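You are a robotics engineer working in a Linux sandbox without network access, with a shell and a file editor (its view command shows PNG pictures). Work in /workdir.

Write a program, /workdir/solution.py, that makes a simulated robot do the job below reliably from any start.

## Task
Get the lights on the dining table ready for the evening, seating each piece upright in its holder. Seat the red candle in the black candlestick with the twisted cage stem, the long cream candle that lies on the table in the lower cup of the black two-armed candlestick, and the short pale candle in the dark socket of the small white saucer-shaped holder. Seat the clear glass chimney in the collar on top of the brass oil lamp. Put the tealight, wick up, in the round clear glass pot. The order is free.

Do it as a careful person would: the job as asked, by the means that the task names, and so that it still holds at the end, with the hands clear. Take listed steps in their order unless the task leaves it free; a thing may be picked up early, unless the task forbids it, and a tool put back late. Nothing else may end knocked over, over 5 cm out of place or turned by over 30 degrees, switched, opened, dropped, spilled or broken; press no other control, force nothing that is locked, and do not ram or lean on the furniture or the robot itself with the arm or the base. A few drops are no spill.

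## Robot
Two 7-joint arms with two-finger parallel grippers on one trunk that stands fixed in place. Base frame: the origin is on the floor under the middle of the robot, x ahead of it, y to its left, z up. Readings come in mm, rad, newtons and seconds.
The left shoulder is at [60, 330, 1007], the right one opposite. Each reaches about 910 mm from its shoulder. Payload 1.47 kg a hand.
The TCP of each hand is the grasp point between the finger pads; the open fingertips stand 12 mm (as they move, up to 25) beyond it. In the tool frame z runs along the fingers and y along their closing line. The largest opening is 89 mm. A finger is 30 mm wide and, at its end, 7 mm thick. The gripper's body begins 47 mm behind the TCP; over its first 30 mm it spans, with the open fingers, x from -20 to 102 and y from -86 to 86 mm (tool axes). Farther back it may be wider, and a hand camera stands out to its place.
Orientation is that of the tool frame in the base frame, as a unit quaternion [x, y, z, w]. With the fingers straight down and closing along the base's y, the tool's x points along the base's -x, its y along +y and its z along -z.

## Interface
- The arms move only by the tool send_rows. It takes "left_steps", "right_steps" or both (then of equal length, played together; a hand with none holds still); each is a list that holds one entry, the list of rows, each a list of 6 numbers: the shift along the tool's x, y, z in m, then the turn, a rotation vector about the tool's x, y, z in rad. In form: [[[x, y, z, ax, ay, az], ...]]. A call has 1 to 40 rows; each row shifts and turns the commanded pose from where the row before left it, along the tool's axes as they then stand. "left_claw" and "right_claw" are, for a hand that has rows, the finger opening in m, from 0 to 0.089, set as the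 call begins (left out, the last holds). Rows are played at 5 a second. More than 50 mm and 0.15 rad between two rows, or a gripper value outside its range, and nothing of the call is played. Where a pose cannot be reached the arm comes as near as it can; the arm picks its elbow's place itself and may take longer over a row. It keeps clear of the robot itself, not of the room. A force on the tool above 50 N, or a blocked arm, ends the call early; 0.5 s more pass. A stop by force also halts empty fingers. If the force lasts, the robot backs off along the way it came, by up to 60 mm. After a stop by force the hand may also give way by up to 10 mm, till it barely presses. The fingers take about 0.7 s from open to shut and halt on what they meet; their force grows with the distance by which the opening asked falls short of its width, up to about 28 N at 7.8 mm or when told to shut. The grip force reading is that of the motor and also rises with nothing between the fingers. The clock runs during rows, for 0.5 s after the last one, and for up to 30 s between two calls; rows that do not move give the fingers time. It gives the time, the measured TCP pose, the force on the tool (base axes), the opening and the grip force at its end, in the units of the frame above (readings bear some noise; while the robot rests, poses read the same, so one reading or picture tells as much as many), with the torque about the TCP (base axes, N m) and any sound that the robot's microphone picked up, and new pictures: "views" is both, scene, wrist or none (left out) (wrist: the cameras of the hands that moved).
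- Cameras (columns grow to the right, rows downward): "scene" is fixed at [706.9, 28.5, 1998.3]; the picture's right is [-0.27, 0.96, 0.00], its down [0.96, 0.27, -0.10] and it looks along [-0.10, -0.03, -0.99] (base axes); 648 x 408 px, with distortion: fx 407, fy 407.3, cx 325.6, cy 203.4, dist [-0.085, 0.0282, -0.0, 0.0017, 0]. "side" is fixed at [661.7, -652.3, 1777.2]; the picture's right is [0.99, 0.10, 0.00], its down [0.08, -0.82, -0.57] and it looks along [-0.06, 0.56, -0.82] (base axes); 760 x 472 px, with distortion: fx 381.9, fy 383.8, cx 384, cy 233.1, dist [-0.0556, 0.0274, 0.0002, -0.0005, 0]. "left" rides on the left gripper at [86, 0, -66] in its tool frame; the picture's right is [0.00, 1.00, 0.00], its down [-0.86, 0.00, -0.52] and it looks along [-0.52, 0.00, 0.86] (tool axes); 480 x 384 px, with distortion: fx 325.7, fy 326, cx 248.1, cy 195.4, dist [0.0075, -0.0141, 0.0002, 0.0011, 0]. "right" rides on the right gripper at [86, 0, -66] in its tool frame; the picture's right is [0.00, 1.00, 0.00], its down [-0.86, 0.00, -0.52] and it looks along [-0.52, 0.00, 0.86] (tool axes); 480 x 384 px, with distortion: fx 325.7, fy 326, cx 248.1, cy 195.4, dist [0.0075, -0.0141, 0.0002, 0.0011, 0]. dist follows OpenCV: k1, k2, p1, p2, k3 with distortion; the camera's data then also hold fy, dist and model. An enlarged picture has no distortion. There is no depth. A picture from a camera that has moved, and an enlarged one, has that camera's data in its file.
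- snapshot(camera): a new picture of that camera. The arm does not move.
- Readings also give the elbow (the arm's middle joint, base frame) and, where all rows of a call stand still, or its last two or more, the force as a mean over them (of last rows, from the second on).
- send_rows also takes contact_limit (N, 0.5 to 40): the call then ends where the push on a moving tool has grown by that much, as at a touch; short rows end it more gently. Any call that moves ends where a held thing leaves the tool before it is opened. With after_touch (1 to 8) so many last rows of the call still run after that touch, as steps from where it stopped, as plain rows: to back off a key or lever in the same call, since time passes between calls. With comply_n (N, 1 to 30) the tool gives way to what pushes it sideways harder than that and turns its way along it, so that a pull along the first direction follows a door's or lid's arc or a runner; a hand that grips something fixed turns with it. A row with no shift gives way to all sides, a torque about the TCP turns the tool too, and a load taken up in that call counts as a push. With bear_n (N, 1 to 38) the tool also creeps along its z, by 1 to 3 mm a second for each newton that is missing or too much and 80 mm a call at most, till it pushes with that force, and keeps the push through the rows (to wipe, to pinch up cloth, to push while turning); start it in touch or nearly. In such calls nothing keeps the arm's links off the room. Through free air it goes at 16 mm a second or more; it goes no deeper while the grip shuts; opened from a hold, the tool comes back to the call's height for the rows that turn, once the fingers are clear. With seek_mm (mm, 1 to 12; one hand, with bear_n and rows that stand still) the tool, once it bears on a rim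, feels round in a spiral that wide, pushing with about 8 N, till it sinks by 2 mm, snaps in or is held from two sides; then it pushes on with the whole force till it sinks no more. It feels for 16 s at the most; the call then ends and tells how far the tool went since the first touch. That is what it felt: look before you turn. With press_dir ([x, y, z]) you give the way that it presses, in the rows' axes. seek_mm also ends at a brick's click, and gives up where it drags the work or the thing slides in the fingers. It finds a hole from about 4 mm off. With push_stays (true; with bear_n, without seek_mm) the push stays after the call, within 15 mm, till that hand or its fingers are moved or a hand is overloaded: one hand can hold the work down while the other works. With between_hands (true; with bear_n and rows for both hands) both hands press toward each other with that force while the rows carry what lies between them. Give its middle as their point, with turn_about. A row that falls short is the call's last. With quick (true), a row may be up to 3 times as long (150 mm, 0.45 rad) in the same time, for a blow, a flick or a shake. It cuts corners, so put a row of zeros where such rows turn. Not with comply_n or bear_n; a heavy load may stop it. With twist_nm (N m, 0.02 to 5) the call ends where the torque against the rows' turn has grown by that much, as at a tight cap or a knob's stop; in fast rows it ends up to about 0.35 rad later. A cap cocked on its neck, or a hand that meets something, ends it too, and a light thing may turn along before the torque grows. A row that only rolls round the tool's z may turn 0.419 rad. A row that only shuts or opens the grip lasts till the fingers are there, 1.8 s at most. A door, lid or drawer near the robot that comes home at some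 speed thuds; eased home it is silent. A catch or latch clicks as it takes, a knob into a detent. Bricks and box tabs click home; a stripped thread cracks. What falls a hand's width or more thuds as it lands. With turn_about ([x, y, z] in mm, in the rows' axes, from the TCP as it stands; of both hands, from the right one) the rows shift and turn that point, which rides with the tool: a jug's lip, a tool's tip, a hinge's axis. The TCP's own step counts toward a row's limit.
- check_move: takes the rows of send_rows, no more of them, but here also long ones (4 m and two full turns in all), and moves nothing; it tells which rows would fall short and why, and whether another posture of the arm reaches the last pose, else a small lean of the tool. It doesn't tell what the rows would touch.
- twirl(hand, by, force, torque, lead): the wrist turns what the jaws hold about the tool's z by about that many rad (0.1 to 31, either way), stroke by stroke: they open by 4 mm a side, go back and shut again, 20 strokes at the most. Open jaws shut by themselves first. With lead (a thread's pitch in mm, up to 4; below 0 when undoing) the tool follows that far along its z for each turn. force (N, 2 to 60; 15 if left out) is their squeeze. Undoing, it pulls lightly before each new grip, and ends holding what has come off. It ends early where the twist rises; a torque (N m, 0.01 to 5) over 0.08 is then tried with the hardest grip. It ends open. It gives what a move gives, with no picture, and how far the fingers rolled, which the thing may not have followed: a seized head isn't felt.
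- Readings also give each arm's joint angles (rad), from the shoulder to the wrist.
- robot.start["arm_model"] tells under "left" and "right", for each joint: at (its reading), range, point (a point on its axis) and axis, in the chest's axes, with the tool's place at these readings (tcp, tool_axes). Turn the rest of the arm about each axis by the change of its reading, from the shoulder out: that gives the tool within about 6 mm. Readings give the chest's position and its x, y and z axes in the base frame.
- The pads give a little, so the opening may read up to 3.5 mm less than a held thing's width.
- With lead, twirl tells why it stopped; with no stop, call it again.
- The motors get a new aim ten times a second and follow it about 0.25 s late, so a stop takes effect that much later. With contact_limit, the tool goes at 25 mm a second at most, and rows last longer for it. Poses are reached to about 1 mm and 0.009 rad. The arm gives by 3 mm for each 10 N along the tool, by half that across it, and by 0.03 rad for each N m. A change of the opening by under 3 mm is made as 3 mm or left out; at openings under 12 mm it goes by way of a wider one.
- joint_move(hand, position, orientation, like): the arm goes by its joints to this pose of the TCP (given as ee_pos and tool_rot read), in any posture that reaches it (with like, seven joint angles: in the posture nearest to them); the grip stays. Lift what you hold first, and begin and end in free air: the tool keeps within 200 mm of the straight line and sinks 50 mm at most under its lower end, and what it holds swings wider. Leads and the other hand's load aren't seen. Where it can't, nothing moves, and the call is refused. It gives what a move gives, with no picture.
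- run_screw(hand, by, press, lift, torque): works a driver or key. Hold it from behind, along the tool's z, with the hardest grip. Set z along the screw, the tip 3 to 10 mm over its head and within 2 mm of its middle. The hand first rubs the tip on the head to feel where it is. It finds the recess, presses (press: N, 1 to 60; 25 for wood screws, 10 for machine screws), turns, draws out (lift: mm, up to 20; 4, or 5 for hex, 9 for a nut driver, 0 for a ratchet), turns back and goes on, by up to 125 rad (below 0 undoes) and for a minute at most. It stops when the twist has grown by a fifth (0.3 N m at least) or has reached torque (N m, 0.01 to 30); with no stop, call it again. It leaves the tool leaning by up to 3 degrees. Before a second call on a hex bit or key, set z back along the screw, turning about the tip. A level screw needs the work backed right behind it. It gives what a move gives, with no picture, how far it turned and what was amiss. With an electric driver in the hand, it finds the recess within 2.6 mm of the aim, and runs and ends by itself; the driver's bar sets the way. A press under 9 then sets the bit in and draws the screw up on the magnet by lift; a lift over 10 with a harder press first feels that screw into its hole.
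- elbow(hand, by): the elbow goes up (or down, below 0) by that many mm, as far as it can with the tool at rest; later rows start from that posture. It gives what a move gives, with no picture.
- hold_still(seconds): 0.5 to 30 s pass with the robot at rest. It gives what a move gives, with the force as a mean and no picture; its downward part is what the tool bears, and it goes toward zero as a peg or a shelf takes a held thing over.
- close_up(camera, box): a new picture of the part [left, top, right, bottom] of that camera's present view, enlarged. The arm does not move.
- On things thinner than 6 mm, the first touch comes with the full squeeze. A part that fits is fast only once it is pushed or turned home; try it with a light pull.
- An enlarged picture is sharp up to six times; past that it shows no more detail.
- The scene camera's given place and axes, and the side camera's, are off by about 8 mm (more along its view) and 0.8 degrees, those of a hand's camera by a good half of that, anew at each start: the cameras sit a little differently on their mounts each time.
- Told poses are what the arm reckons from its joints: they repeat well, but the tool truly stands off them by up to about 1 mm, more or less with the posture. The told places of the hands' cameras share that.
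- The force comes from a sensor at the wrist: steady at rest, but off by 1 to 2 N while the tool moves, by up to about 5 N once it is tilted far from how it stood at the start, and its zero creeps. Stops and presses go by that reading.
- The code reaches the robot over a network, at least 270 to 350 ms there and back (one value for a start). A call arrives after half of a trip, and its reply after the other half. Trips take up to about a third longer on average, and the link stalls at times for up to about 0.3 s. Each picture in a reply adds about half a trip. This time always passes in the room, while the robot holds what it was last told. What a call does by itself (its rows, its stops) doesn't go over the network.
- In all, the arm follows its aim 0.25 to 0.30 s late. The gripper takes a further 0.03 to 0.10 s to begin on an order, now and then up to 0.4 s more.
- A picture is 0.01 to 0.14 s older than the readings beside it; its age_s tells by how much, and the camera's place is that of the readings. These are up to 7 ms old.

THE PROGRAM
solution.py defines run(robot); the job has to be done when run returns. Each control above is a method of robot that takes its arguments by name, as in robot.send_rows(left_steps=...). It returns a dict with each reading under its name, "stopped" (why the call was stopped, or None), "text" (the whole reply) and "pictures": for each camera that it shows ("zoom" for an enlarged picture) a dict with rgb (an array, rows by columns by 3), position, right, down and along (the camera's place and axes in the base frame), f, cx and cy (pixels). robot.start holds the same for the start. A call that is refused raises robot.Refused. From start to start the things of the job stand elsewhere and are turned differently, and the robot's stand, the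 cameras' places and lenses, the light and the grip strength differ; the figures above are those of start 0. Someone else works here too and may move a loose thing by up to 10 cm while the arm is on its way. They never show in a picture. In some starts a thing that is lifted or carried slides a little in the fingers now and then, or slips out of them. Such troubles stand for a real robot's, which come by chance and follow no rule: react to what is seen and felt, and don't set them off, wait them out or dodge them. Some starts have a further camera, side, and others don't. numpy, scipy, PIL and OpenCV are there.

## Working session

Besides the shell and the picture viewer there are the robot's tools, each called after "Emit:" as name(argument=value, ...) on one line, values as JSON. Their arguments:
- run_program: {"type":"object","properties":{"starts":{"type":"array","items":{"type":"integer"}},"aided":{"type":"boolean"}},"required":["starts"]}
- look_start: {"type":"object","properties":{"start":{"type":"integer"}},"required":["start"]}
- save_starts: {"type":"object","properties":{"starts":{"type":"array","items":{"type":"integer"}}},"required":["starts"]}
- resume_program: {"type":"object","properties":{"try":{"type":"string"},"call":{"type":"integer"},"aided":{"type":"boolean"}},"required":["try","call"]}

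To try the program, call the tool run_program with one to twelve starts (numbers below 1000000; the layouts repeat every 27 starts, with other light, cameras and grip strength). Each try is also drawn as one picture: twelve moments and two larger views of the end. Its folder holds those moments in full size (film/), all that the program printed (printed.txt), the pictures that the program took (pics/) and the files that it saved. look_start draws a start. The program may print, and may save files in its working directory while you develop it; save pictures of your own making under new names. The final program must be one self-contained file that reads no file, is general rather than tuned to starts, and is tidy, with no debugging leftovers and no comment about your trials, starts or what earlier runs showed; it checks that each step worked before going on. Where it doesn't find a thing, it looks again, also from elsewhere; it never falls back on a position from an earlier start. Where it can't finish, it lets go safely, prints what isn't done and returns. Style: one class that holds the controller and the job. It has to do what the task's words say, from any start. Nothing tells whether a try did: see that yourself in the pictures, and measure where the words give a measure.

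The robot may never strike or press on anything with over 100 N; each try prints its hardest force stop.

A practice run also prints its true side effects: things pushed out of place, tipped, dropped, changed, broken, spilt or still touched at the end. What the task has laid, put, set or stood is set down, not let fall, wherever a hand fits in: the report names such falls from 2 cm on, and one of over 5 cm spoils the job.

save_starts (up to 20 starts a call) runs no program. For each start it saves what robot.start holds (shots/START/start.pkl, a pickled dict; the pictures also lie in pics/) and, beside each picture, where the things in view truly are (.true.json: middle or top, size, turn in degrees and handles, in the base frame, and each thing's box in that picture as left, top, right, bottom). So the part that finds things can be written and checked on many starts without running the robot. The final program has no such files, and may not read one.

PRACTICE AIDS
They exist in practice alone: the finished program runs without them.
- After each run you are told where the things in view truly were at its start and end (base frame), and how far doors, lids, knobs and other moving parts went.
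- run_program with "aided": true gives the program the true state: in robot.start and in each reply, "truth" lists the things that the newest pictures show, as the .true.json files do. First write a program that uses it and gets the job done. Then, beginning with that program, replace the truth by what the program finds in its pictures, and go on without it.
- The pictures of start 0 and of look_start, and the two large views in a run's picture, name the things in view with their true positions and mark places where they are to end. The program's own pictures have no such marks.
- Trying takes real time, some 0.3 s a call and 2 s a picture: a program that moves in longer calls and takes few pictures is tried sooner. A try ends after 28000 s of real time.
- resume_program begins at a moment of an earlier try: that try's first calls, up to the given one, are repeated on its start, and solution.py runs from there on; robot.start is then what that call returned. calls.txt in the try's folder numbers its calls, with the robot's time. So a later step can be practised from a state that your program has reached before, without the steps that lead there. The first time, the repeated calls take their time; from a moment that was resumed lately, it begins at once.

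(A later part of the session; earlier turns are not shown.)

```bash
cd /workdir && ls && wc -l src/*.py && cat mode.txt && cat src/0head.py
```

```text
__pycache__
a.txt
b.txt
base.py
build.py
cal.py
cal0.pkl
cal2.py
core.py
core_v20.py
core_v21.py
dev.py
e1.py
ed.py
final.py
fing.pkl
fing.py
fing2.py
mc.py
mj.py
mlib.py
mode.txt
mont.py
mset.pkl
mset.py
off.py
pics
prof.py
rec.py
replay.py
rp.py
runs
shots
show.py
showlog.py
solution.py
solution_v23.py
src
src_v23
start0
stub.py
t1.py
t10.py
t11.py
t12.py
t13.py
t14.py
t15.py
t16.py
t17.py
t18.py
t19.py
t2.py
t20.py
t21.py
t22.py
t23.py
t24.py
t25.py
t26.py
t27.py
t28.py
t29.py
t3.py
t4.py
t5.py
t6.py
t7.py
t8.py
t9.py
tab.py
v
  145 src/0head.py
  240 src/1kin.py
   94 src/2move.py
   98 src/3a_view.py
  135 src/3b_cal.py
  362 src/3c_find.py
  134 src/3d_survey.py
  229 src/4plan.py
  252 src/5job.py
 1689 total
Pinch
"""Seat three candles, a lamp chimney and a tealight in their holders.

Lengths are in mm and in the base frame unless a name says otherwise. A thing's
pose is the middle of its foot and the direction of its axis, from foot to top.
"""
from contextlib import suppress
from itertools import product

import cv2
import numpy as np
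from scipy.optimize import least_squares
from scipy.sparse.csgraph import dijkstra
from scipy.spatial.transform import Rotation

UP = np.array([0.0, 0.0, 1.0])
HANDS = ("left", "right")
OTHER = {"left": "right", "right": "left"}
MOST_SETBACKS = 6
PLAY = 17.0  # how much wider than a piece the fingers are opened round it
PINCH_GAP = 26.0  # the opening of the fingers astride the pot's wall
POT_SHIFT = 38.0  # how far a pot that is out of reach may be brought nearer
POSE = ("foot", "axis", "way")
STANDING, LYING, UPTURNED = 1, 0, -1
REST = np.array([0.0, -0.55, 0.0, 1.35, 0.0, 1.75, 0.0])
JOINT_WEIGHT = np.array([1.0, 1.2, 1.0, 1.0, 0.6, 0.6, 0.35])

# The hand camera's nominal place and axes (right, down, along) in the tool frame.
LENS = np.array([86.4, 0.0, -66.3])
LENS_AXES = np.array([[0.0, 1.0, 0.0], [-0.85599, 0.0, -0.517], [-0.517, 0.0, 0.85599]]).T
MOUNT_SPREAD = np.array([4.0, 4.0, 6.0, 0.006, 0.006, 0.006])
POSE_SPREAD = np.array([0.6, 0.6, 0.6, 0.0015, 0.0015, 0.0015])

# Each piece: its holder, length, largest radius and width where it is gripped; the ways in which it can rest,
# the likeliest first; and the height of its middle and the slope of its axis when it lies.
CANDLE = dict(radius=11.0, width=22.0, rests=(LYING, STANDING), lying=(11.0, 0.0))
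PIECES = {
    "chimney": dict(holder="lamp", length=170.0, radius=35.0, width=46.0, rests=(STANDING, LYING), lying=(30.0, -0.12)),
    "short candle": dict(CANDLE, holder="saucer", length=130.0),
    "red candle": dict(CANDLE, holder="twisted stick", length=200.0),
    "cream candle": dict(CANDLE, holder="twin stick", length=200.0),
    "tealight": dict(holder="pot", length=15.0, radius=18.5, width=37.0, rests=(STANDING, UPTURNED, LYING),
                     lying=(18.5, 0.0)),
}

# Each holder: the heights of its seat and of the rim round it, and the upright
# cylinders (radius, bottom, top) that enclose it.
HOLDERS = {
    "lamp": dict(seat=140.0, rim=152.0, bulk=[(57, 0, 113), (62, 113, 143), (36, 143, 167)]),
    "saucer": dict(seat=12.0, rim=36.5, bulk=[(80, 0, 44)]),
    "twisted stick": dict(seat=235.0, rim=252.5, bulk=[(71, 0, 25), (34, 25, 225), (57, 225, 253)]),
    "twin stick": dict(seat=246.0, rim=262.5, bulk=[(14, 25, 238), (43, 238, 263)]),
    "pot": dict(seat=8.0, rim=90.0, bulk=[(61, 0, 90)]),
}
TWIN_FOOT, TWIN_HIGH = 59.1, 94.9  # from the lower cup, along the stick's own direction

# Kinds of edge, and for each how the logarithm of (red, green, blue) steps from outside to inside,
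# scaled so that a clear edge gives 1. Wax is a pale thing that may be seen against any background.
PALE, WAX, BRIGHT, METAL, GREY, MIRROR, RED, BLACK, DARK, BRASS, GLASS, THICK_GLASS, THROUGH_GLASS = range(13)
STEPS = np.array([(0, 0, 1.8), (0, 0, 1.8), (0, 2.2, 0), (-2.2, 0, 2.2), (-2.2, 0, 2.2), (2.2, 0, -2.2), (3, -3, 0),
                  (-2.5, 1.7, 0), (-4, 0, 0), (0, 0, 0), (-11, 0, 0), (-5, 0, 0), (11, 0, 0)], np.float32)

# The visible parts of each thing, as turned shapes: kind of edge, profile of (radius, height), offset from the axis.
# A part without a kind only hides what is behind it.
SHAPES = {
    "saucer": [(PALE, [(55.2, 11)], 0), (DARK, [(15.6, 12), (15.6, 36.5)], 0)],
    "twisted stick": [(BLACK, [(56.5, 240.5)], 0), (BLACK, [(70, 1.5)], 0),
                      (None, [(8, 10), (30, 150), (8, 240)], 0)],
    "twin stick": [(BLACK, [(42.5, 250)], 0), (BLACK, [(68, 1.5)], TWIN_FOOT), (BLACK, [(42.5, 438)], TWIN_HIGH),
                   (None, [(6, 50), (6, 250)], 0), (None, [(6, 50), (6, 438)], TWIN_HIGH)],
    "lamp": [(DARK, [(54, 0), (54, 3)], 0), (DARK, [(52, 58), (56, 86), (40, 112)], 0),
             (BRASS, [(34.5, 135), (34.5, 152)], 0), (BRASS, [(31, 152)], 0), (BRASS, [(6.5, 145), (6.5, 162)], 0)],
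    "red candle": [(RED, [(10.5, 0), (10.5, 200)], 0)],
    "cream candle": [(PALE, [(10.5, 0), (10.5, 200)], 0)],
    "short candle": [(PALE, [(10.8, 0.5), (10.8, 123), (8, 130)], 0)],
    "tealight": [(GREY, [(18, 0), (18, 15)], 0)],
    "pot": [(GLASS, [(48, 0), (60, 90)], 0)],
    "chimney": [(THICK_GLASS, [(26.5, 0), (26.5, 15), (35, 43), (18.5, 92), (18, 170)], 0)],
}
# The score from which a thing counts as found, in the order of looking: what is plain to see comes first.
CLEAR = {"saucer": 0.5, "twisted stick": 0.45, "twin stick": 0.45, "lamp": 0.42, "red candle": 0.6,
         "cream candle": 0.75, "short candle": 0.75, "tealight": 0.6, "pot": 0.42, "chimney": 0.52}
# Further rims: kind, radius, height, the slopes of the faces below and above, and how many of them face the camera.
RIMS = {"pot": [(THROUGH_GLASS, 57.5, 90, 0.135, 0.135, 2), (THROUGH_GLASS, 45, 8, 0.135, 0.135, 0)],
        "chimney": [(THROUGH_GLASS, 17, 170, 0, 0, 2), (THROUGH_GLASS, 25.5, 0, 0, 0, 0)],
        "tealight": [(BRIGHT, 17, 15, -4, -4, 2), (METAL, 18, 0, 4, 4, 2), (MIRROR, 18, 0, 99, 0, 2)]}

# Survey views for the left hand, mirrored for the right: camera place, aim on the table, roll in degrees.
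SURVEY = [((560, 180, 1350), (830, 200), 0), ((560, 120, 1160), (650, 140), -45), ((600, 330, 1160), (640, 330), 0),
          ((600, 340, 1160), (640, 350), 50), ((450, 380, 1130), (680, 310), 0)]
# How far those views are shifted for a first, second and third look.
SURVEY_SHIFTS = [(0, 0, 0), (70, -120, 50), (50, 100, 70)]
# Space that is kept out of until the things on the table have been found.
UNSEEN = [[(480, -2000, 0), (2000, 2000, 960)], [(730, -2000, 0), (2000, 2000, 1230)]]


def unit(v):
    v = np.asarray(v, float)
    return v / np.maximum(np.linalg.norm(v, axis=-1, keepdims=True), 1e-9)


def turned(rotvec):
    return Rotation.from_rotvec(rotvec).as_matrix()


def heading(angle):
    return np.array([np.cos(angle), np.sin(angle), 0.0])


def tool_frame(z, x):
    z = unit(z)
    x = unit(x - z * np.dot(x, z))
    return np.column_stack([x, np.cross(z, x), z])


def rest_of(thing):
    rise = thing["axis"][2]
    return STANDING if rise > 0.7 else UPTURNED if rise < -0.7 else LYING


def fingertip(gap):
    """How far the fingertips stand beyond the TCP at this opening."""
    return np.interp(gap, [0, 22, 37, 54, 70, 89], [25.0, 25.0, 24.2, 22.0, 18.3, 12.0])


class TableLights:
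    """The controller of the two arms and the job of seating the pieces."""

    def __init__(self, robot):
        self.robot = robot
        self.state = dict(robot.start)
        self.random = np.random.default_rng(0)
        self.arms = {hand: self.read_arm(hand) for hand in HANDS}
        self.table = 760.0
        self.table_edge = 480.0
        self.things = {}
        self.held = {hand: None for hand in HANDS}
        self.bias = {hand: (np.zeros(3), np.eye(3)) for hand in HANDS}
        self.mounts = {camera: np.zeros(6) for camera in (*HANDS, "scene")}
        self.edges = {name: self.edge_points(name) for name in SHAPES}
        self.handled = set()
        self.seated = set()
        self.doubted = set(CLEAR)
        self.setbacks = dict.fromkeys(PIECES, 0)
        self.lenses = {camera: self.make_view(camera, robot.start["pictures"][camera]) for camera in self.mounts}
```

```bash
cd /workdir && cat src/4plan.py
```

```text
    # ---------------------------------------------------------------- planning

    def grasp(self, name, thing, style):
        """The tool pose on a piece for a style of grasp: (lean toward the foot, distance from it, heading).

        On a lying piece the heading is 0 for the camera on the foot's side, or half a turn for the other side.
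        """
        lean, along, angle = style
        foot, axis = thing["foot"], thing["axis"]
        lying = rest_of(thing) == LYING
        if name == "tealight" and not lying:
            axes = tool_frame(np.cos(lean) * heading(angle) - np.sin(lean) * UP, UP + heading(angle))
            return self.middle(name, thing) + (along - 7.5) * UP - axes @ [-11, 0, fingertip(37)], axes
        inward, camera_side = (-UP, -np.cos(angle) * axis) if lying else (heading(angle), -axis)
        axes = tool_frame(np.cos(lean) * tool_frame(axis, inward)[:, 0] - np.sin(lean) * axis, camera_side)
        tcp = foot + along * axis - 6 * axes[:, 2]
        corner = tcp[2] + fingertip(PIECES[name]["width"]) * axes[2, 2] - 15 * abs(axes[2, 0])
        return tcp + max(self.table + 2 - corner, 0) / axes[2, 2] * axes[:, 2] if corner < self.table + 2 else tcp, axes

    def grasp_styles(self, name, thing):
        """Ways to take a piece for seating it, grouped by how it then sits in the hand, each group with a cost."""
        lying = rest_of(thing) == LYING
        if name == "tealight" and lying:
            return [(0, [(np.radians(33), 7.5, np.pi)])]
        if name == "tealight":
            choices = [(68, 5, 0), (60, 5, 0.5), (78, 5, 0.8), (52, 5, 1.3), (44, 7, 2.6), (40, 8, 4)]
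        elif name == "chimney":
            choices = [(42, 120, 0), (32, 120, 0.4), (50, 130, 0.6), (20, 125, 1)]
        else:
            choices = [(35, 75, 0), (28, 75, 0.2), (35, 60, 0.7), (20, 75, 0.8), (28, 100, 1.5)]
        headings = [0.0] if lying else np.radians(np.arange(-90, 91, 15))
        return [(cost, [(np.radians(lean), along, angle) for angle in headings]) for lean, along, cost in choices]

    @staticmethod
    def load_in(name, thing, pose):
        """The piece as a load of a hand that grips it at this pose."""
        tcp, axes = pose
        return dict(name=name, foot=axes.T @ (thing["foot"] - tcp), axis=axes.T @ thing["axis"],
                    width=PIECES[name]["width"])

    @staticmethod
    def holding(load, foot, axis, toward):
        """The tool pose that holds the load at this foot and axis, with the fingers pointing that way."""
        axes = tool_frame(axis, toward) @ tool_frame(load["axis"], UP).T
        return foot - axes @ load["foot"], axes

    def seat_of(self, name):
        holder = PIECES[name]["holder"]
        return self.things[holder]["foot"] + HOLDERS[holder]["seat"] * UP

    def over_rim(self, load, angle, height, back=0.0):
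        """The tool pose that holds the load upright over its holder's rim, with the fingers at this heading.

        The tealight is held a little beyond the pot's middle, where the hand gets in deepest.
        """
        holder = PIECES[load["name"]]["holder"]
        beyond = 10 * (holder == "pot") - back
        foot = self.things[holder]["foot"] + (HOLDERS[holder]["rim"] + height) * UP + beyond * heading(angle)
        return self.holding(load, foot, UP, heading(angle))

    def bearing(self, hand, name):
        """The heading from a hand's shoulder to a thing."""
        x, y, _ = self.things[name]["foot"] - self.arms[hand]["point"][0]
        return np.arctan2(y, x)

    def plan_seating(self, hand, load, near):
        """(cost, heading, joint angles over the rim) of the best way to seat a load, or None."""
        holder = PIECES[load["name"]]["holder"]
        angles = self.bearing(hand, holder) + np.radians(np.arange(-48, 49, 8))
        room = dict(gap=load["width"] + PLAY, load=load, touch=holder)
        if holder == "pot":
            extra, depth, room["skip"] = 0, -58 * load["axis"][2], holder
        else:
            extra = 2 * np.maximum(0.8 - np.abs(angles - self.bearing(OTHER[hand], holder)), 0)
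            depth = HOLDERS[holder]["rim"] - HOLDERS[holder]["seat"]
        above = [self.over_rim(load, angle, 25) for angle in angles]
        joints, cost = self.postures(hand, above, near, **room)
        cost += extra
        for best in np.argsort(cost)[:6]:
            ends = self.over_rim(load, angles[best], -depth - 3), self.over_rim(load, angles[best], 40, 70)
            if np.isfinite(cost[best]) and all(self.line_is_free(hand, joints[best], above[best], end, **room)
                                               for end in ends):
                return cost[best], angles[best], joints[best]
        return None

    def pinch(self, angle, side, lean):
        """The tool pose with the fingers astride the pot's wall, on its left or right as seen along a heading."""
        way, outward = heading(angle), heading(angle + side * np.pi / 2)
        wall = unit(UP + 0.135 * outward)
        axes = tool_frame(np.cos(lean) * way - np.sin(lean) * wall, wall)
        corner = self.things["pot"]["foot"] + HOLDERS["pot"]["rim"] * UP + 57.5 * outward - 18 * wall + 5 * way
        return corner - axes @ [-15, 0, fingertip(0)], axes

    def plan_drawing(self):
        """(cost, hand, style of pinch, joint angles, shift) to bring the pot nearer to a shoulder, or None."""
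        room, plans = dict(gap=PINCH_GAP, load=None, skip="pot", touch="pot"), []
        for hand, turn in product(HANDS, (0, -0.6, 0.6)):
            shift = -POT_SHIFT * heading(self.bearing(hand, "pot") + turn)
            track = self.things["pot"]["foot"] + shift + np.linspace(0, HOLDERS["pot"]["rim"], 4)[:, None] * UP
            if self.distance_to(self.standing("pot"), track).min() < 64:
                continue
            styles = [(self.bearing(hand, "pot") + side * swing, side, lean)
                      for side, swing, lean in product((1, -1), (0, 0.25, 0.5), np.radians([30, 40, 50]))]
            poses = [self.pinch(*style) for style in styles]
            joints, cost = self.postures(hand, poses, REST, **room)
            for style, (tcp, axes), near, price in zip(styles, poses, joints, cost):
                if np.isfinite(price) and all(self.line_is_free(hand, near, (tcp, axes), (tcp + way, axes), **room)
                                              for way in (60 * UP, shift, shift + 60 * UP)):
                    plans.append((price + 5 * abs(turn), hand, style, near, shift))
        return min(plans, key=lambda plan: plan[0], default=None)

    def plan_taking(self, hand, name, thing, styles):
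        """(cost, style, joint angles at the grasp) of the best of these grasps, or None."""
        poses = [self.grasp(name, thing, style) for style in styles]
        room = dict(gap=PIECES[name]["width"] + PLAY, load=None, skip=name, touch=name)
        joints, cost = self.postures(hand, poses, REST, **room)
        for best in np.argsort(cost)[:4]:
            if np.isfinite(cost[best]) and self.line_is_free(
                    hand, joints[best], poses[best], self.hover(name, thing, poses[best]), **room):
                return cost[best], styles[best], joints[best]
        return None

    @staticmethod
    def hover(name, thing, pose, part=1.0):
        """The pose from which a grasp is approached, or a part of the way there."""
        tcp, axes = pose
        upright = name != "tealight" and rest_of(thing) == STANDING
        return tcp + part * (-130 * axes[:, 2] if upright else 90 * unit(UP - 0.6 * axes[:, 2])), axes

    def plan_direct(self, name, thing):
        """The best (cost, hand, style, joint angles) to take a piece so that it can be seated, or None."""
        plans = []
        for hand, (extra, styles) in product(HANDS, self.grasp_styles(name, thing)):
            if plans and extra > min(plan[0] for plan in plans):
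                continue
            taking = self.plan_taking(hand, name, thing, styles)
            seating = taking and self.plan_seating(
                hand, self.load_in(name, thing, self.grasp(name, thing, taking[1])), taking[2])
            if seating:
                plans.append((extra + taking[0] + seating[0], hand, *taking[1:]))
        return min(plans, key=lambda plan: plan[0], default=None)

    def plan_rest(self, hand, load, near):
        """(cost, thing, pose, joint angles) to put a load on the table where it is easy to take for seating.

        Candles are laid down. Anything else is stood up if the fingers point toward its foot, else laid down.
        """
        name = load["name"]
        lying = "candle" in name or load["axis"][2] > -0.3
        places = self.table_points((self.table_edge + 65, -420), (self.table_edge + 260, 430), 40).reshape(-1, 3)
        turns = np.radians(np.arange(0, 360, 45) if lying else [-30, 30])
        feet, axes, ways = self.resting(name, np.repeat(places, len(turns), 0), np.tile(turns, len(places)),
                                        LYING if lying else STANDING)
        points = feet[:, None] + np.linspace(0, PIECES[name]["length"], 9)[:, None] * axes[:, None]
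        free = self.distance_to(self.standing(name), points).min(1) - PIECES[name]["radius"]
        free = np.minimum(free, points[..., 0].min(1) - self.table_edge - 25)
        things = [dict(zip(POSE, pose)) for pose, room in zip(zip(feet, axes, ways), free) if room > 25]
        if not things:
            return None
        poses = [self.holding(load, thing["foot"], thing["axis"], -UP if lying else thing["way"]) for thing in things]
        now = self.forward(hand, near)
        effort = [np.linalg.norm(tcp - now[0][0]) / 300 + Rotation.from_matrix(now[1][0].T @ tool).magnitude() / 1.5
                  for tcp, tool in poses]
        chosen = np.argsort(effort)[:200]
        room = dict(gap=load["width"] + PLAY, load=load, touch=name)
        joints, cost = self.postures(hand, [poses[k] for k in chosen], near, **room)
        cost += np.take(effort, chosen) / 2
        again = np.full(len(chosen), 8.0)
        for taker in HANDS if PIECES[name]["holder"] in self.things else ():
            for _, styles in self.grasp_styles(name, things[0]):
                grasps = [self.grasp(name, things[k], styles[len(styles) // 2]) for k in chosen]
                if self.plan_seating(taker, self.load_in(name, things[chosen[0]], grasps[0]), REST):
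                    again = np.minimum(again, self.postures(taker, grasps, REST, gap=load["width"] + PLAY, load=None,
                                                            skip=name, touch=name)[1])
                    break
        for best in np.argsort(cost + 1.5 * again)[:6]:
            tcp, tool = poses[chosen[best]]
            if np.isfinite(cost[best]) and self.line_is_free(hand, joints[best], (tcp, tool), (tcp + 80 * UP, tool),
                                                             **room):
                return cost[best] + again[best], things[chosen[best]], (tcp, tool), joints[best]
        return None

    def plan_relay(self, name, thing):
        """The best (cost, hand, style, joint angles) to take a piece only to put it down elsewhere, or None."""
        length, headings = PIECES[name]["length"], np.radians(np.arange(-120, 121, 8))
        if rest_of(thing) == STANDING:
            styles = list(product(np.radians([22, 30, 40, 55, 70, 85]), [max(length - 35, 5)], headings))
        elif rest_of(thing) == UPTURNED:
            styles = list(product(np.radians([28, 33]), [6], headings))
        elif name == "tealight":
            styles = list(product(np.radians([25, 33, 40]), [length / 2], [np.pi]))
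        else:
            alongs = [110, 140] if name == "chimney" else length * np.array([0.5, 0.33, 0.67, 0.16, 0.84])
            styles = [(lean, along, np.pi * (lean < 0))
                      for lean, along in product(np.radians([5, 20, 40, -5, -20, -40]), alongs)]
        plans = []
        for hand in HANDS:
            taking = self.plan_taking(hand, name, thing, styles)
            rest = taking and self.plan_rest(
                hand, self.load_in(name, thing, self.grasp(name, thing, taking[1])), taking[2])
            if rest and self.plan_direct(name, rest[1]):
                plans.append((taking[0] + rest[0], hand, *taking[1:]))
        return min(plans, key=lambda plan: plan[0], default=None)

    def plan_watching(self, hand, angle):
        """Joint angles from which the other hand's camera sees a hand's load and its holder from the side."""
        load, watcher = self.held[hand], OTHER[hand]
        holder = PIECES[load["name"]]["holder"]
        rim = self.things[holder]["foot"] + HOLDERS[holder]["rim"] * UP
        arm, radii = self.arm_spheres(hand, self.joints(hand), self.gap(hand), None)
        poses, extra = [], []
        for swing, dip, distance, down in product((45, 60, 75, 90, 105), (22, 35, 48), (300, 400, 520), (UP, -UP)):
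            way = heading(angle + np.radians(swing if watcher == "right" else -swing))
            at = rim + 60 * UP + distance * (np.sin(np.radians(dip)) * UP - np.cos(np.radians(dip)) * way)
            targets = rim + np.array([0, 50, 140])[:, None, None] * UP
            lines = targets + np.linspace(65 / distance, 1, 25)[:, None] * (at - targets)
            open_air = np.minimum(self.distance_to(self.standing(), lines),
                                  (np.linalg.norm(lines[:, :, None] - arm[0], axis=3) - radii).min(2)).min(1)
            poses.append(self.camera_pose(at, rim + 60 * UP, down))
            extra.append(((swing - 90) / 35) ** 2 + ((dip - 32) / 25) ** 2 + distance / 400
                         + np.maximum(25 - open_air, 0) @ [0.08, 0.08, 0.03])
        order = np.argsort(extra)
        joints, cost = self.postures(watcher, [poses[k] for k in order])
        cost += np.take(extra, order)
        if not np.isfinite(cost.min()):
            raise RuntimeError(f"the {watcher} hand finds no place to watch from")
        return joints[cost.argmin()]
```

```bash
cd /workdir && cat src/5job.py
```

```text
    # ---------------------------------------------------------------- the job

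    def take(self, name, hand, style, joints):
        """Grip a piece and lift it; gives False, with the hand clear, if the piece has been moved meanwhile."""
        def grasp():
            return self.grasp(name, self.things[name], style)

        width = PIECES[name]["width"]
        self.set_fingers(hand, width + PLAY)
        self.travel_to(hand, self.hover(name, self.things[name], grasp()), joints)
        views = self.overview()
        self.watch(views)
        if self.relocate(name, [self.photograph(hand), *views], hand):
            return False
        self.glide_freely(hand, self.hover(name, self.things[name], grasp(), 0.45))
        if self.relocate(name, [self.photograph(hand)], hand):
            self.withdraw(hand)
            return False
        self.glide_freely(hand, self.hover(name, self.things[name], grasp(), 0.1), row=5)
        if self.glide(hand, grasp(), row=1.5, contact_limit=4):
            if np.linalg.norm(self.pose(hand)[0] - grasp()[0]) > 6:
                raise RuntimeError(f"the fingers were stopped short of the {name}")
            self.shift(hand, [(2.5 * UP, 2.5)])
        self.set_fingers(hand, 0)
        if not 0.7 * width < self.gap(hand) < width + 8:
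            self.set_fingers(hand, width + PLAY)
            self.doubted.add(name)
            raise RuntimeError(f"the fingers did not get the {name}")
        load = self.load_in(name, self.things[name], self.pose(hand))
        self.held[hand] = dict(load, foot=load["foot"] * (1, 0, 1), axis=unit(load["axis"] * (1, 0, 1)),
                               width=self.gap(hand))
        self.handled.add(name)
        self.shift(hand, [(6 * UP, 3), (40 * UP, 10)])
        return True

    def release(self, hand, thing):
        """Open the fingers on a load that rests in this pose, and draw them away."""
        load, self.held[hand] = self.held[hand], None
        name = load["name"]
        self.things[name] = thing
        self.set_fingers(hand, load["width"] + (8 if name == "tealight" else PLAY))
        tcp, axes = self.pose(hand)
        away = UP if name == "tealight" or rest_of(thing) == LYING else -axes[:, 2]
        self.shift(hand, [(20 * away, 5), (75 * away, 12)])

    def lay_down(self, hand):
        """Put the load on a free part of the table."""
        load = self.held[hand]
        plan = self.plan_rest(hand, load, self.joints(hand))
        if not plan:
            raise RuntimeError(f"there is no place to put the {load['name']} down")
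        _, thing, (tcp, axes), joints = plan
        self.travel_to(hand, (tcp + 45 * UP, axes), joints)
        if self.shift(hand, [(-35 * UP, 5), (-15 * UP, 1.5)], contact_limit=3):
            self.shift(hand, [(1.5 * UP, 1.5)])
        self.release(hand, thing)

    def lower(self, hand):
        """Lower the load till it or the hand bears on something; gives how far its foot then is over its seat."""
        name = self.held[hand]["name"]
        height = self.carried(hand)["foot"][2] - self.seat_of(name)[2]
        quick = max(height - 45, 0)
        if not self.shift(hand, [(-quick * UP, 4), ((quick - height - 9) * UP, 1.5)], contact_limit=3):
            self.shift(hand, [((height + 9) * UP, 5)], contact_limit=8)
            raise RuntimeError(f"the {name} meets no seat")
        return self.carried(hand)["foot"][2] - self.seat_of(name)[2]

    def side_view(self, hand, name):
        """An enlarged view from a hand of a holder's top and the space over it."""
        return self.photograph(hand, [self.seat_of(name) + height * UP + corner
                                      for height in (-15, PIECES[name]["length"] + 55) for corner in 70 * self.ring(8)])

    def line_up(self, hand, angle):
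        """Bring a long piece upright just over its socket, by eye; gives the tool's pose for that."""
        load = self.held[hand]
        name = load["name"]
        for _ in range(5):
            if not self.measure(hand, [self.photograph(hand), self.side_view(OTHER[hand], name)]):
                raise RuntimeError(f"the {name} and its holder are not seen together")
            tcp, axes = self.over_rim(load, angle, 14 if name == "chimney" else 8)
            off = self.carried(hand)["foot"] - self.carried(hand, (tcp, axes))["foot"]
            if np.hypot(*off[:2]) < 3.5 and abs(off[2]) < 5 and self.carried(hand)["axis"][2] > 0.9993:
                return tcp, axes
            if off[2] < 0:
                self.shift(hand, [(-off[2] * UP, 5)], contact_limit=8)
            self.glide_freely(hand, (tcp + 12 * UP * (np.hypot(*off[:2]) > 15), axes), row=5)
        raise RuntimeError(f"the {name} does not line up with its holder")

    def insert(self, hand, angle):
        """Lower a long piece to its seat, trying again a little aside where it meets the rim."""
        load = self.held[hand]
        holder, way = HOLDERS[PIECES[load["name"]]["holder"]], heading(angle)
        for ahead, aside in ((0, 0), (0, 0), (1, 0), (-1, 0), (0, 1), (0, -1)):
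            tcp, axes = self.line_up(hand, angle)
            self.glide_freely(hand, (tcp + 2 * (ahead * way + aside * np.cross(UP, way)), axes), row=2)
            if self.lower(hand) < 0.55 * (holder["rim"] - holder["seat"]):
                return
            self.shift(hand, [(max(self.over_rim(load, angle, 8)[0][2] - self.pose(hand)[0][2], 4) * UP, 3)])
        raise RuntimeError(f"the {load['name']} does not go into its holder")

    def seat(self, hand):
        """Seat the load in its holder and see that it stands there; leaves it held if the holder has moved."""
        load, watcher = self.held[hand], OTHER[hand]
        name = load["name"]
        holder = PIECES[name]["holder"]
        plan = self.plan_seating(hand, load, self.joints(hand))
        if not plan:
            self.setbacks[name] += 1
            self.lay_down(hand)
            return
        _, angle, joints = plan
        self.travel_to(hand, self.over_rim(load, angle, 40, 70), joints)
        views = self.overview()
        self.watch(views)
        if self.relocate(holder, [self.photograph(hand), *views], hand):
            return
        self.glide_freely(hand, self.over_rim(load, angle, 28))
        if name == "tealight":
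            if self.relocate(holder, [self.photograph(hand)], hand):
                return
            self.glide_freely(hand, self.over_rim(load, angle, 10))
            if self.lower(hand) > 45:
                raise RuntimeError("the hand does not get deep enough into the pot")
        else:
            self.travel(watcher, self.plan_watching(hand, angle))
            self.insert(hand, angle)
        self.shift(hand, [((2 if name == "tealight" else 1) * UP, 1)])
        self.release(hand, dict(foot=self.seat_of(name), axis=UP, way=UP))
        others = self.overview() if name == "tealight" else [self.side_view(watcher, name)]
        self.confirm(name, [self.photograph(hand), *others], hand)

    def confirm(self, name, views, hand):
        """See that a piece stands upright in its holder."""
        thing = self.find_in_holder(name, views, hand)
        if not thing:
            self.doubted.add(name)
            raise RuntimeError(f"the {name} is not seen in its holder")
        self.put(name, thing)
        self.judge(name)
        if name not in self.seated:
            raise RuntimeError(f"the {name} leans in its holder")

    def withdraw(self, hand):
        """Draw a hand that is close to something back to where there is room."""
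        tcp, axes = self.pose(hand)
        if self.clearance(hand, self.joints(hand))[0] > 25:
            return
        ends = [(tcp + 80 * unit(way), axes) for way in (UP, UP - axes[:, 2], -axes[:, 2])]
        joints, cost = self.inverse(hand, *map(np.array, zip(*ends)), [self.joints(hand)] * len(ends))
        room = np.where(np.isfinite(cost), self.clearance(hand, joints), -np.inf)
        self.glide(hand, ends[0 if self.held[hand] else room.argmax()], row=5, contact_limit=8)

    def draw_pot(self):
        """Take the pot by its wall and set it down a little nearer, so that a hand can reach deep into it."""
        plan = self.plan_drawing()
        if not plan:
            raise RuntimeError("the pot cannot be brought nearer")
        _, hand, style, joints, shift = plan
        self.set_fingers(hand, PINCH_GAP)
        tcp, axes = self.pinch(*style)
        self.travel_to(hand, (tcp + 60 * UP, axes), joints)
        if self.relocate("pot", [self.photograph(hand), *self.overview()], hand):
            return
        self.glide_freely(hand, self.pinch(*style), row=3)
        self.set_fingers(hand, 0)
        self.handled.add("pot")
        tcp, pot = self.pose(hand)[0], self.things["pot"]
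        self.shift(hand, [(6 * UP, 2), (shift, 4)], contact_limit=12)
        self.shift(hand, [((tcp - self.pose(hand)[0]) * UP, 1.5)])
        self.put("pot", dict(pot, foot=pot["foot"] + (self.pose(hand)[0] - tcp) * (1, 1, 0)))
        self.set_fingers(hand, PINCH_GAP)
        self.shift(hand, [(60 * UP, 6)])
        self.relocate("pot", [self.photograph(hand), *self.overview()], hand)

    def pick_up(self, name):
        """Take a piece so that it can be seated, or else move it to where it can be taken so."""
        for hand in HANDS:
            self.park(hand)
        self.watch(self.overview())
        thing = self.things[name]
        upset = name == "tealight" and rest_of(thing) != STANDING
        plan, relay = None if upset else self.plan_direct(name, thing), None
        if not plan or (plan[0] > 4 and rest_of(thing) == LYING):
            relay = self.plan_relay(name, thing)
            if relay and plan and relay[0] > plan[0] - 1:
                relay = None
        if plan or relay:
            _, hand, style, joints = relay or plan
            if self.take(name, hand, style, joints) and relay:
                self.setbacks[name] += 1
                self.lay_down(hand)
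        elif name == "tealight" and "pot" not in self.handled:
            self.draw_pot()
        else:
            self.setbacks[name] += MOST_SETBACKS // 2
            raise RuntimeError(f"no hand can take the {name} and seat it")

    def step(self, name):
        """Bring one piece a step nearer to its seat."""
        wanted = {name, PIECES[name]["holder"]}
        hand = next((hand for hand, load in self.held.items() if load), None)
        if hand and self.held[hand]["name"] != name:
            self.lay_down(hand)
        elif self.doubted & wanted:
            self.look_around(wanted)
            if self.doubted & wanted:
                self.setbacks[name] = MOST_SETBACKS
                raise RuntimeError("not found: " + ", ".join(self.doubted & wanted))
        elif hand:
            self.park(OTHER[hand])
            self.seat(hand)
        else:
            self.pick_up(name)

    def attempt(self, action, *arguments):
        """Carry out an action; gives False, with the hands drawn back, if it goes wrong."""
        try:
            action(*arguments)
            return True
        except RuntimeError as trouble:
            print("Setback:", trouble)
        for hand in HANDS:
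            with suppress(RuntimeError):
                self.withdraw(hand)
        return False

    def let_go(self):
        """Put down whatever is still held, and take both hands clear."""
        for hand in HANDS:
            for _ in range(4):
                if self.held[hand]:
                    self.attempt(self.park, OTHER[hand])
                    self.attempt(self.lay_down, hand)
        for hand in HANDS:
            self.attempt(self.park, hand)

    def run(self):
        if self.attempt(self.look_around, CLEAR):
            for _ in range(2):
                for name in PIECES:
                    self.setbacks[name] = 0
                    for _ in range(4 * MOST_SETBACKS):
                        if name not in self.seated and self.setbacks[name] < MOST_SETBACKS:
                            if not self.attempt(self.step, name):
                                self.setbacks[name] += 1
        self.let_go()
        left = [name for name in PIECES if name not in self.seated]
        print("Not seated: " + ", ".join(left) if left else "All five pieces are seated.")


def run(robot):
    TableLights(robot).run()
```

```bash
cd /workdir && cat src/2move.py && cat src/3d_survey.py
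```

```text
    # ---------------------------------------------------------------- moving

    def call(self, control, **arguments):
        """Use one of the robot's controls and keep its readings."""
        try:
            reply = getattr(self.robot, control)(**arguments)
        except self.robot.Refused as refusal:
            raise RuntimeError(f"{control} was refused: {refusal}") from refusal
        self.state.update(reply)
        return reply

    def check_hold(self, hand):
        """Notice when the load has left the fingers."""
        load = self.held[hand]
        if load and self.gap(hand) < 0.5 * load["width"]:
            self.held[hand] = None
            self.things.pop(load["name"])
            self.doubted.add(load["name"])
            raise RuntimeError(f"the {load['name']} slipped out of the fingers")

    def travel(self, hand, goal, pose=None):
        """Go through free air to these joint angles, ending exactly at the pose if one is given."""
        for margin, over_table in ((30, True), (15, True), (20, False), (8, False)):
            path = self.find_path(hand, goal, margin, over_table)
            if path is not None:
                break
        else:
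            raise RuntimeError(f"there is no free way for the {hand} arm")
        splits = 0
        while path:
            tcp, tool = (part[0] for part in self.forward(hand, path[0])[:2])
            if pose is not None and len(path) == 1:
                tcp, tool = pose
            try:
                reply = self.call("joint_move", hand=hand, position=tcp.tolist(), like=path[0].tolist(),
                                  orientation=Rotation.from_matrix(tool).as_quat().tolist())
            except RuntimeError:
                if splits == 6:
                    raise
                splits += 1
                path.insert(0, (self.joints(hand) + path[0]) / 2)
                continue
            path.pop(0)
            self.check_hold(hand)
            if reply["stopped"]:
                raise RuntimeError(f"the {hand} arm was stopped: {reply['stopped']}")

    def travel_to(self, hand, pose, near):
        """Go through free air to a pose, in the posture that is nearest to these joint angles."""
        joints, cost = self.inverse(hand, pose[0][None], pose[1][None], [near])
        if not np.isfinite(cost[0]):
            raise RuntimeError(f"the {hand} arm cannot reach its goal")
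        self.travel(hand, joints[0], pose)

    def shift(self, hand, legs, twist=(0, 0, 0), **options):
        """Move the tool by (vector, row length) legs while it turns by a base-frame rotation vector."""
        axes = self.pose(hand)[1]
        steps = []
        for vector, row in legs:
            count = int(np.ceil(max(np.linalg.norm(vector) / row, np.linalg.norm(twist) / len(legs) / 0.08, 1)))
            steps += [np.asarray(vector, float) / count] * count
        turn = axes.T @ twist / len(steps)
        rows = []
        for step in steps:
            rows.append([*(axes.T @ step / 1000).tolist(), *turn.tolist()])
            axes = axes @ turned(turn)
        for first in range(0, len(rows), 40):
            reply = self.call("send_rows", **{hand + "_steps": [rows[first:first + 40]]}, **options)
            self.check_hold(hand)
            if reply["stopped"]:
                return reply["stopped"]
        return None

    def glide(self, hand, pose, row=20.0, **options):
        """Move the tool straight to a pose; gives the reason if it was stopped."""
        tcp, axes = self.pose(hand)
        twist = Rotation.from_matrix(pose[1] @ axes.T).as_rotvec()
        return self.shift(hand, [(pose[0] - tcp, row)], twist, **options)

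    def glide_freely(self, hand, pose, row=12.0):
        """Glide where nothing should be in the way."""
        stopped = self.glide(hand, pose, row, contact_limit=8)
        if stopped:
            raise RuntimeError(f"the {hand} hand met something: {stopped}")

    def set_fingers(self, hand, gap):
        self.call("send_rows", **{hand + "_steps": [[[0.0] * 6] * 3], hand + "_claw": gap / 1000})

    def park(self, hand):
        goal = REST + [-0.15, 0, 0, 0, 0, 0, 0]
        goal[6] = np.clip(self.joints(hand)[6], -2, 2)
        if np.abs(self.joints(hand) - goal).max() > 0.1:
            self.travel(hand, goal)

    # ---------------------------------------------------------------- looking

    def camera_pose(self, at, aim, down):
        """The tool pose that puts the hand's camera there, looking at a point, with the picture's down that way."""
        along, down, right = tool_frame(np.subtract(aim, at), down).T[[2, 0, 1]]
        axes = np.column_stack([-right, down, along]) @ LENS_AXES.T
        return at - axes @ LENS, axes

    def overview(self):
        """Two enlarged views of the table from the scene camera."""
        return [self.photograph("scene", [(x, y, self.table) for x in (470, 1020) for y in span])
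                for span in ((-620, 60), (-120, 560))]

    def survey(self, shift):
        """Views of the whole work area from the empty hands and from above."""
        views = []
        hands = [hand for hand in HANDS if not self.held[hand]]
        for hand in hands:
            self.park(hand)
        for hand in hands:
            side = 1 if hand == "left" else -1
            self.set_fingers(hand, 89)
            for at, aim, roll in SURVEY:
                pose = self.camera_pose(np.add(at, shift) * (1, side, 1),
                                        (*np.add(aim, shift[:2]) * (1, side), self.table),
                                        -heading(side * np.radians(roll)))
                joints, cost = self.postures(hand, [pose])
                if np.isfinite(cost[0]):
                    self.travel(hand, joints[0])
                    views.append(self.photograph(hand))
            self.park(hand)
        return views + self.overview()

    def look_around(self, wanted):
        """Survey the table, from other places again while one of these things is not found."""
        for shift in SURVEY_SHIFTS:
            views = self.survey(shift)
            if not self.things:
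                views = self.calibrate(views)
                self.table_edge = self.find_table_edge(views)
            self.watch(views)
            for name in (name for name in CLEAR if name in self.doubted):
                thing = self.orient(name, self.find(name, views)[1], views)
                if not thing and name in self.handled:
                    thing = self.find_in_holder(name, views)
                if thing:
                    self.put(name, thing)
                    self.judge(name)
            if self.doubted.isdisjoint(wanted):
                break

    def find_in_holder(self, name, views, hand=None):
        """A piece's pose in its holder, or None if the views do not show it there."""
        if PIECES.get(name, {}).get("holder") not in self.things:
            return None
        seat, length = self.seat_of(name), PIECES[name]["length"]
        steps = np.array(list(product(np.arange(-33, 34, 3.0), repeat=2))) @ np.eye(3)[:2]
        feet, axes = np.tile(seat, (len(steps), 1)), unit(UP + steps * 1.5 / length * (name != "tealight"))
        if name == "tealight":
            feet += steps
        guess = dict(foot=seat, axis=UP, way=UP)
        masks = [self.usable(view, name, seat) for view in views]
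        scores = self.score(views, masks, self.visible_edges(name, guess), feet, axes, axes, 4)[0]
        best = (scores - np.minimum(2 * np.hypot(*axes[:, :2].T), 0.15)).argmax()
        score, seen, thing = self.refine(name, dict(guess, foot=feet[best], axis=axes[best]), views, hand, loose=True)
        self.debug = score, seen, thing
        return thing if score > 0.3 and seen > 0.5 and self.in_holder(name, thing) else None

    def judge(self, name):
        """Count a piece as seated only while it is known to stand upright in its holder."""
        thing = self.things[name]
        if self.in_holder(name, thing) and thing["axis"][2] > np.cos(np.radians(15 if name == "tealight" else 8)):
            self.seated.add(name)
        else:
            self.seated.discard(name)

    def watch(self, views):
        """Follow up any thing that the views show to have left its place."""
        for name in self.standing(*self.seated, *self.doubted):
            score, seen = self.rate(name, self.things[name], views)
            if seen > 0.5 and score < 0.7 * CLEAR[name]:
                other_score, other = self.find(name, views, self.middle(name, self.things[name]))
                if other_score > score + 0.25 and (other := self.orient(name, other, views)):
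                    self.put(name, other)

    def measure(self, hand, views):
        """Find how the load sits in the fingers and where its holder is; gives whether both were seen.

        The views are the hand's own and one from the side. Between the pads the load can only slide along
        and across its axis and swing about the closing line.
        """
        load, (tcp, axes) = self.held[hand], self.pose(hand)
        name, piece = load["name"], self.carried(hand)
        holder = PIECES[name]["holder"]
        reach = (tcp - piece["foot"]) @ piece["axis"]
        across = np.cross(axes[:, 1], piece["axis"])
        edges, stand, top = self.raised_edges(name), self.things[holder], self.edges[holder]
        top = top[np.abs(top[:, 1] - HOLDERS[holder]["seat"]) < 40]
        masks = [self.usable(view, name, tcp, holder) for view in views]
        holder_masks = [self.usable(view, holder, self.seat_of(name)) for view in views]

        def slid(x):
            axis = piece["axis"] @ turned(x[..., 2:3] * axes[:, 1] + x[..., 4:5] * across).swapaxes(-1, -2)
            grip = piece["foot"] + reach * piece["axis"] + x[..., 1:2] * across + x[..., 3:4] * axes[:, 1]
            return grip - (reach + x[..., :1]) * axis, axis

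        def likeness(slides, views, widths):
            feet, tilts = slid(slides)
            return np.mean([self.score([view], [mask], edges, feet, tilts, tilts, width)[0]
                            for view, mask, width in zip(views, masks, widths)], 0)

        def oddity(slides):
            return 0.05 * np.minimum(np.linalg.norm(slides[:, :3] / (8, 6, 0.1), axis=1), 2)

        slides = np.array(list(product(np.arange(-30, 31, 2), np.arange(-12, 13, 3), np.arange(-0.45, 0.46, 0.03),
                                       [0], [0])))
        scores = likeness(slides, views, (1.0, 2.5)) - oddity(slides)
        guess, results = np.zeros(5), []
        for _ in range(4):
            parts = [(edges, masks, lambda x, guess=guess: (*slid(guess + x[:5]), UP, x[5])),
                     (top, holder_masks, lambda x: (stand["foot"] + x[6:9], UP, stand["way"], x[9]))]
            x, shares, righted = self.fit(views, parts, [4, 4, 0.04, 0.3, 0.004, 0.2, 3, 3, 2, 0.1], hand)
            slide = (guess + x[:5])[None]
            results.append(((likeness(slide, righted, (0.7, 1.5)) - oddity(slide))[0], shares[1], slide[0], x[6:9]))
            scores[np.linalg.norm((slides - guess)[:, :3] / (5, 5, 0.08), axis=1) < 1] = -1
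            guess = slides[scores.argmax()]
        score, share, slide, shift = max(results, key=lambda result: result[0])
        self.debug = results, score, share, slide, shift
        if score < 0.3 or share < 0.2:
            return False
        foot, axis = slid(slide)
        load.update(foot=axes.T @ (foot - tcp), axis=axes.T @ axis)
        self.put(holder, dict(stand, foot=stand["foot"] + shift))
        return True
```

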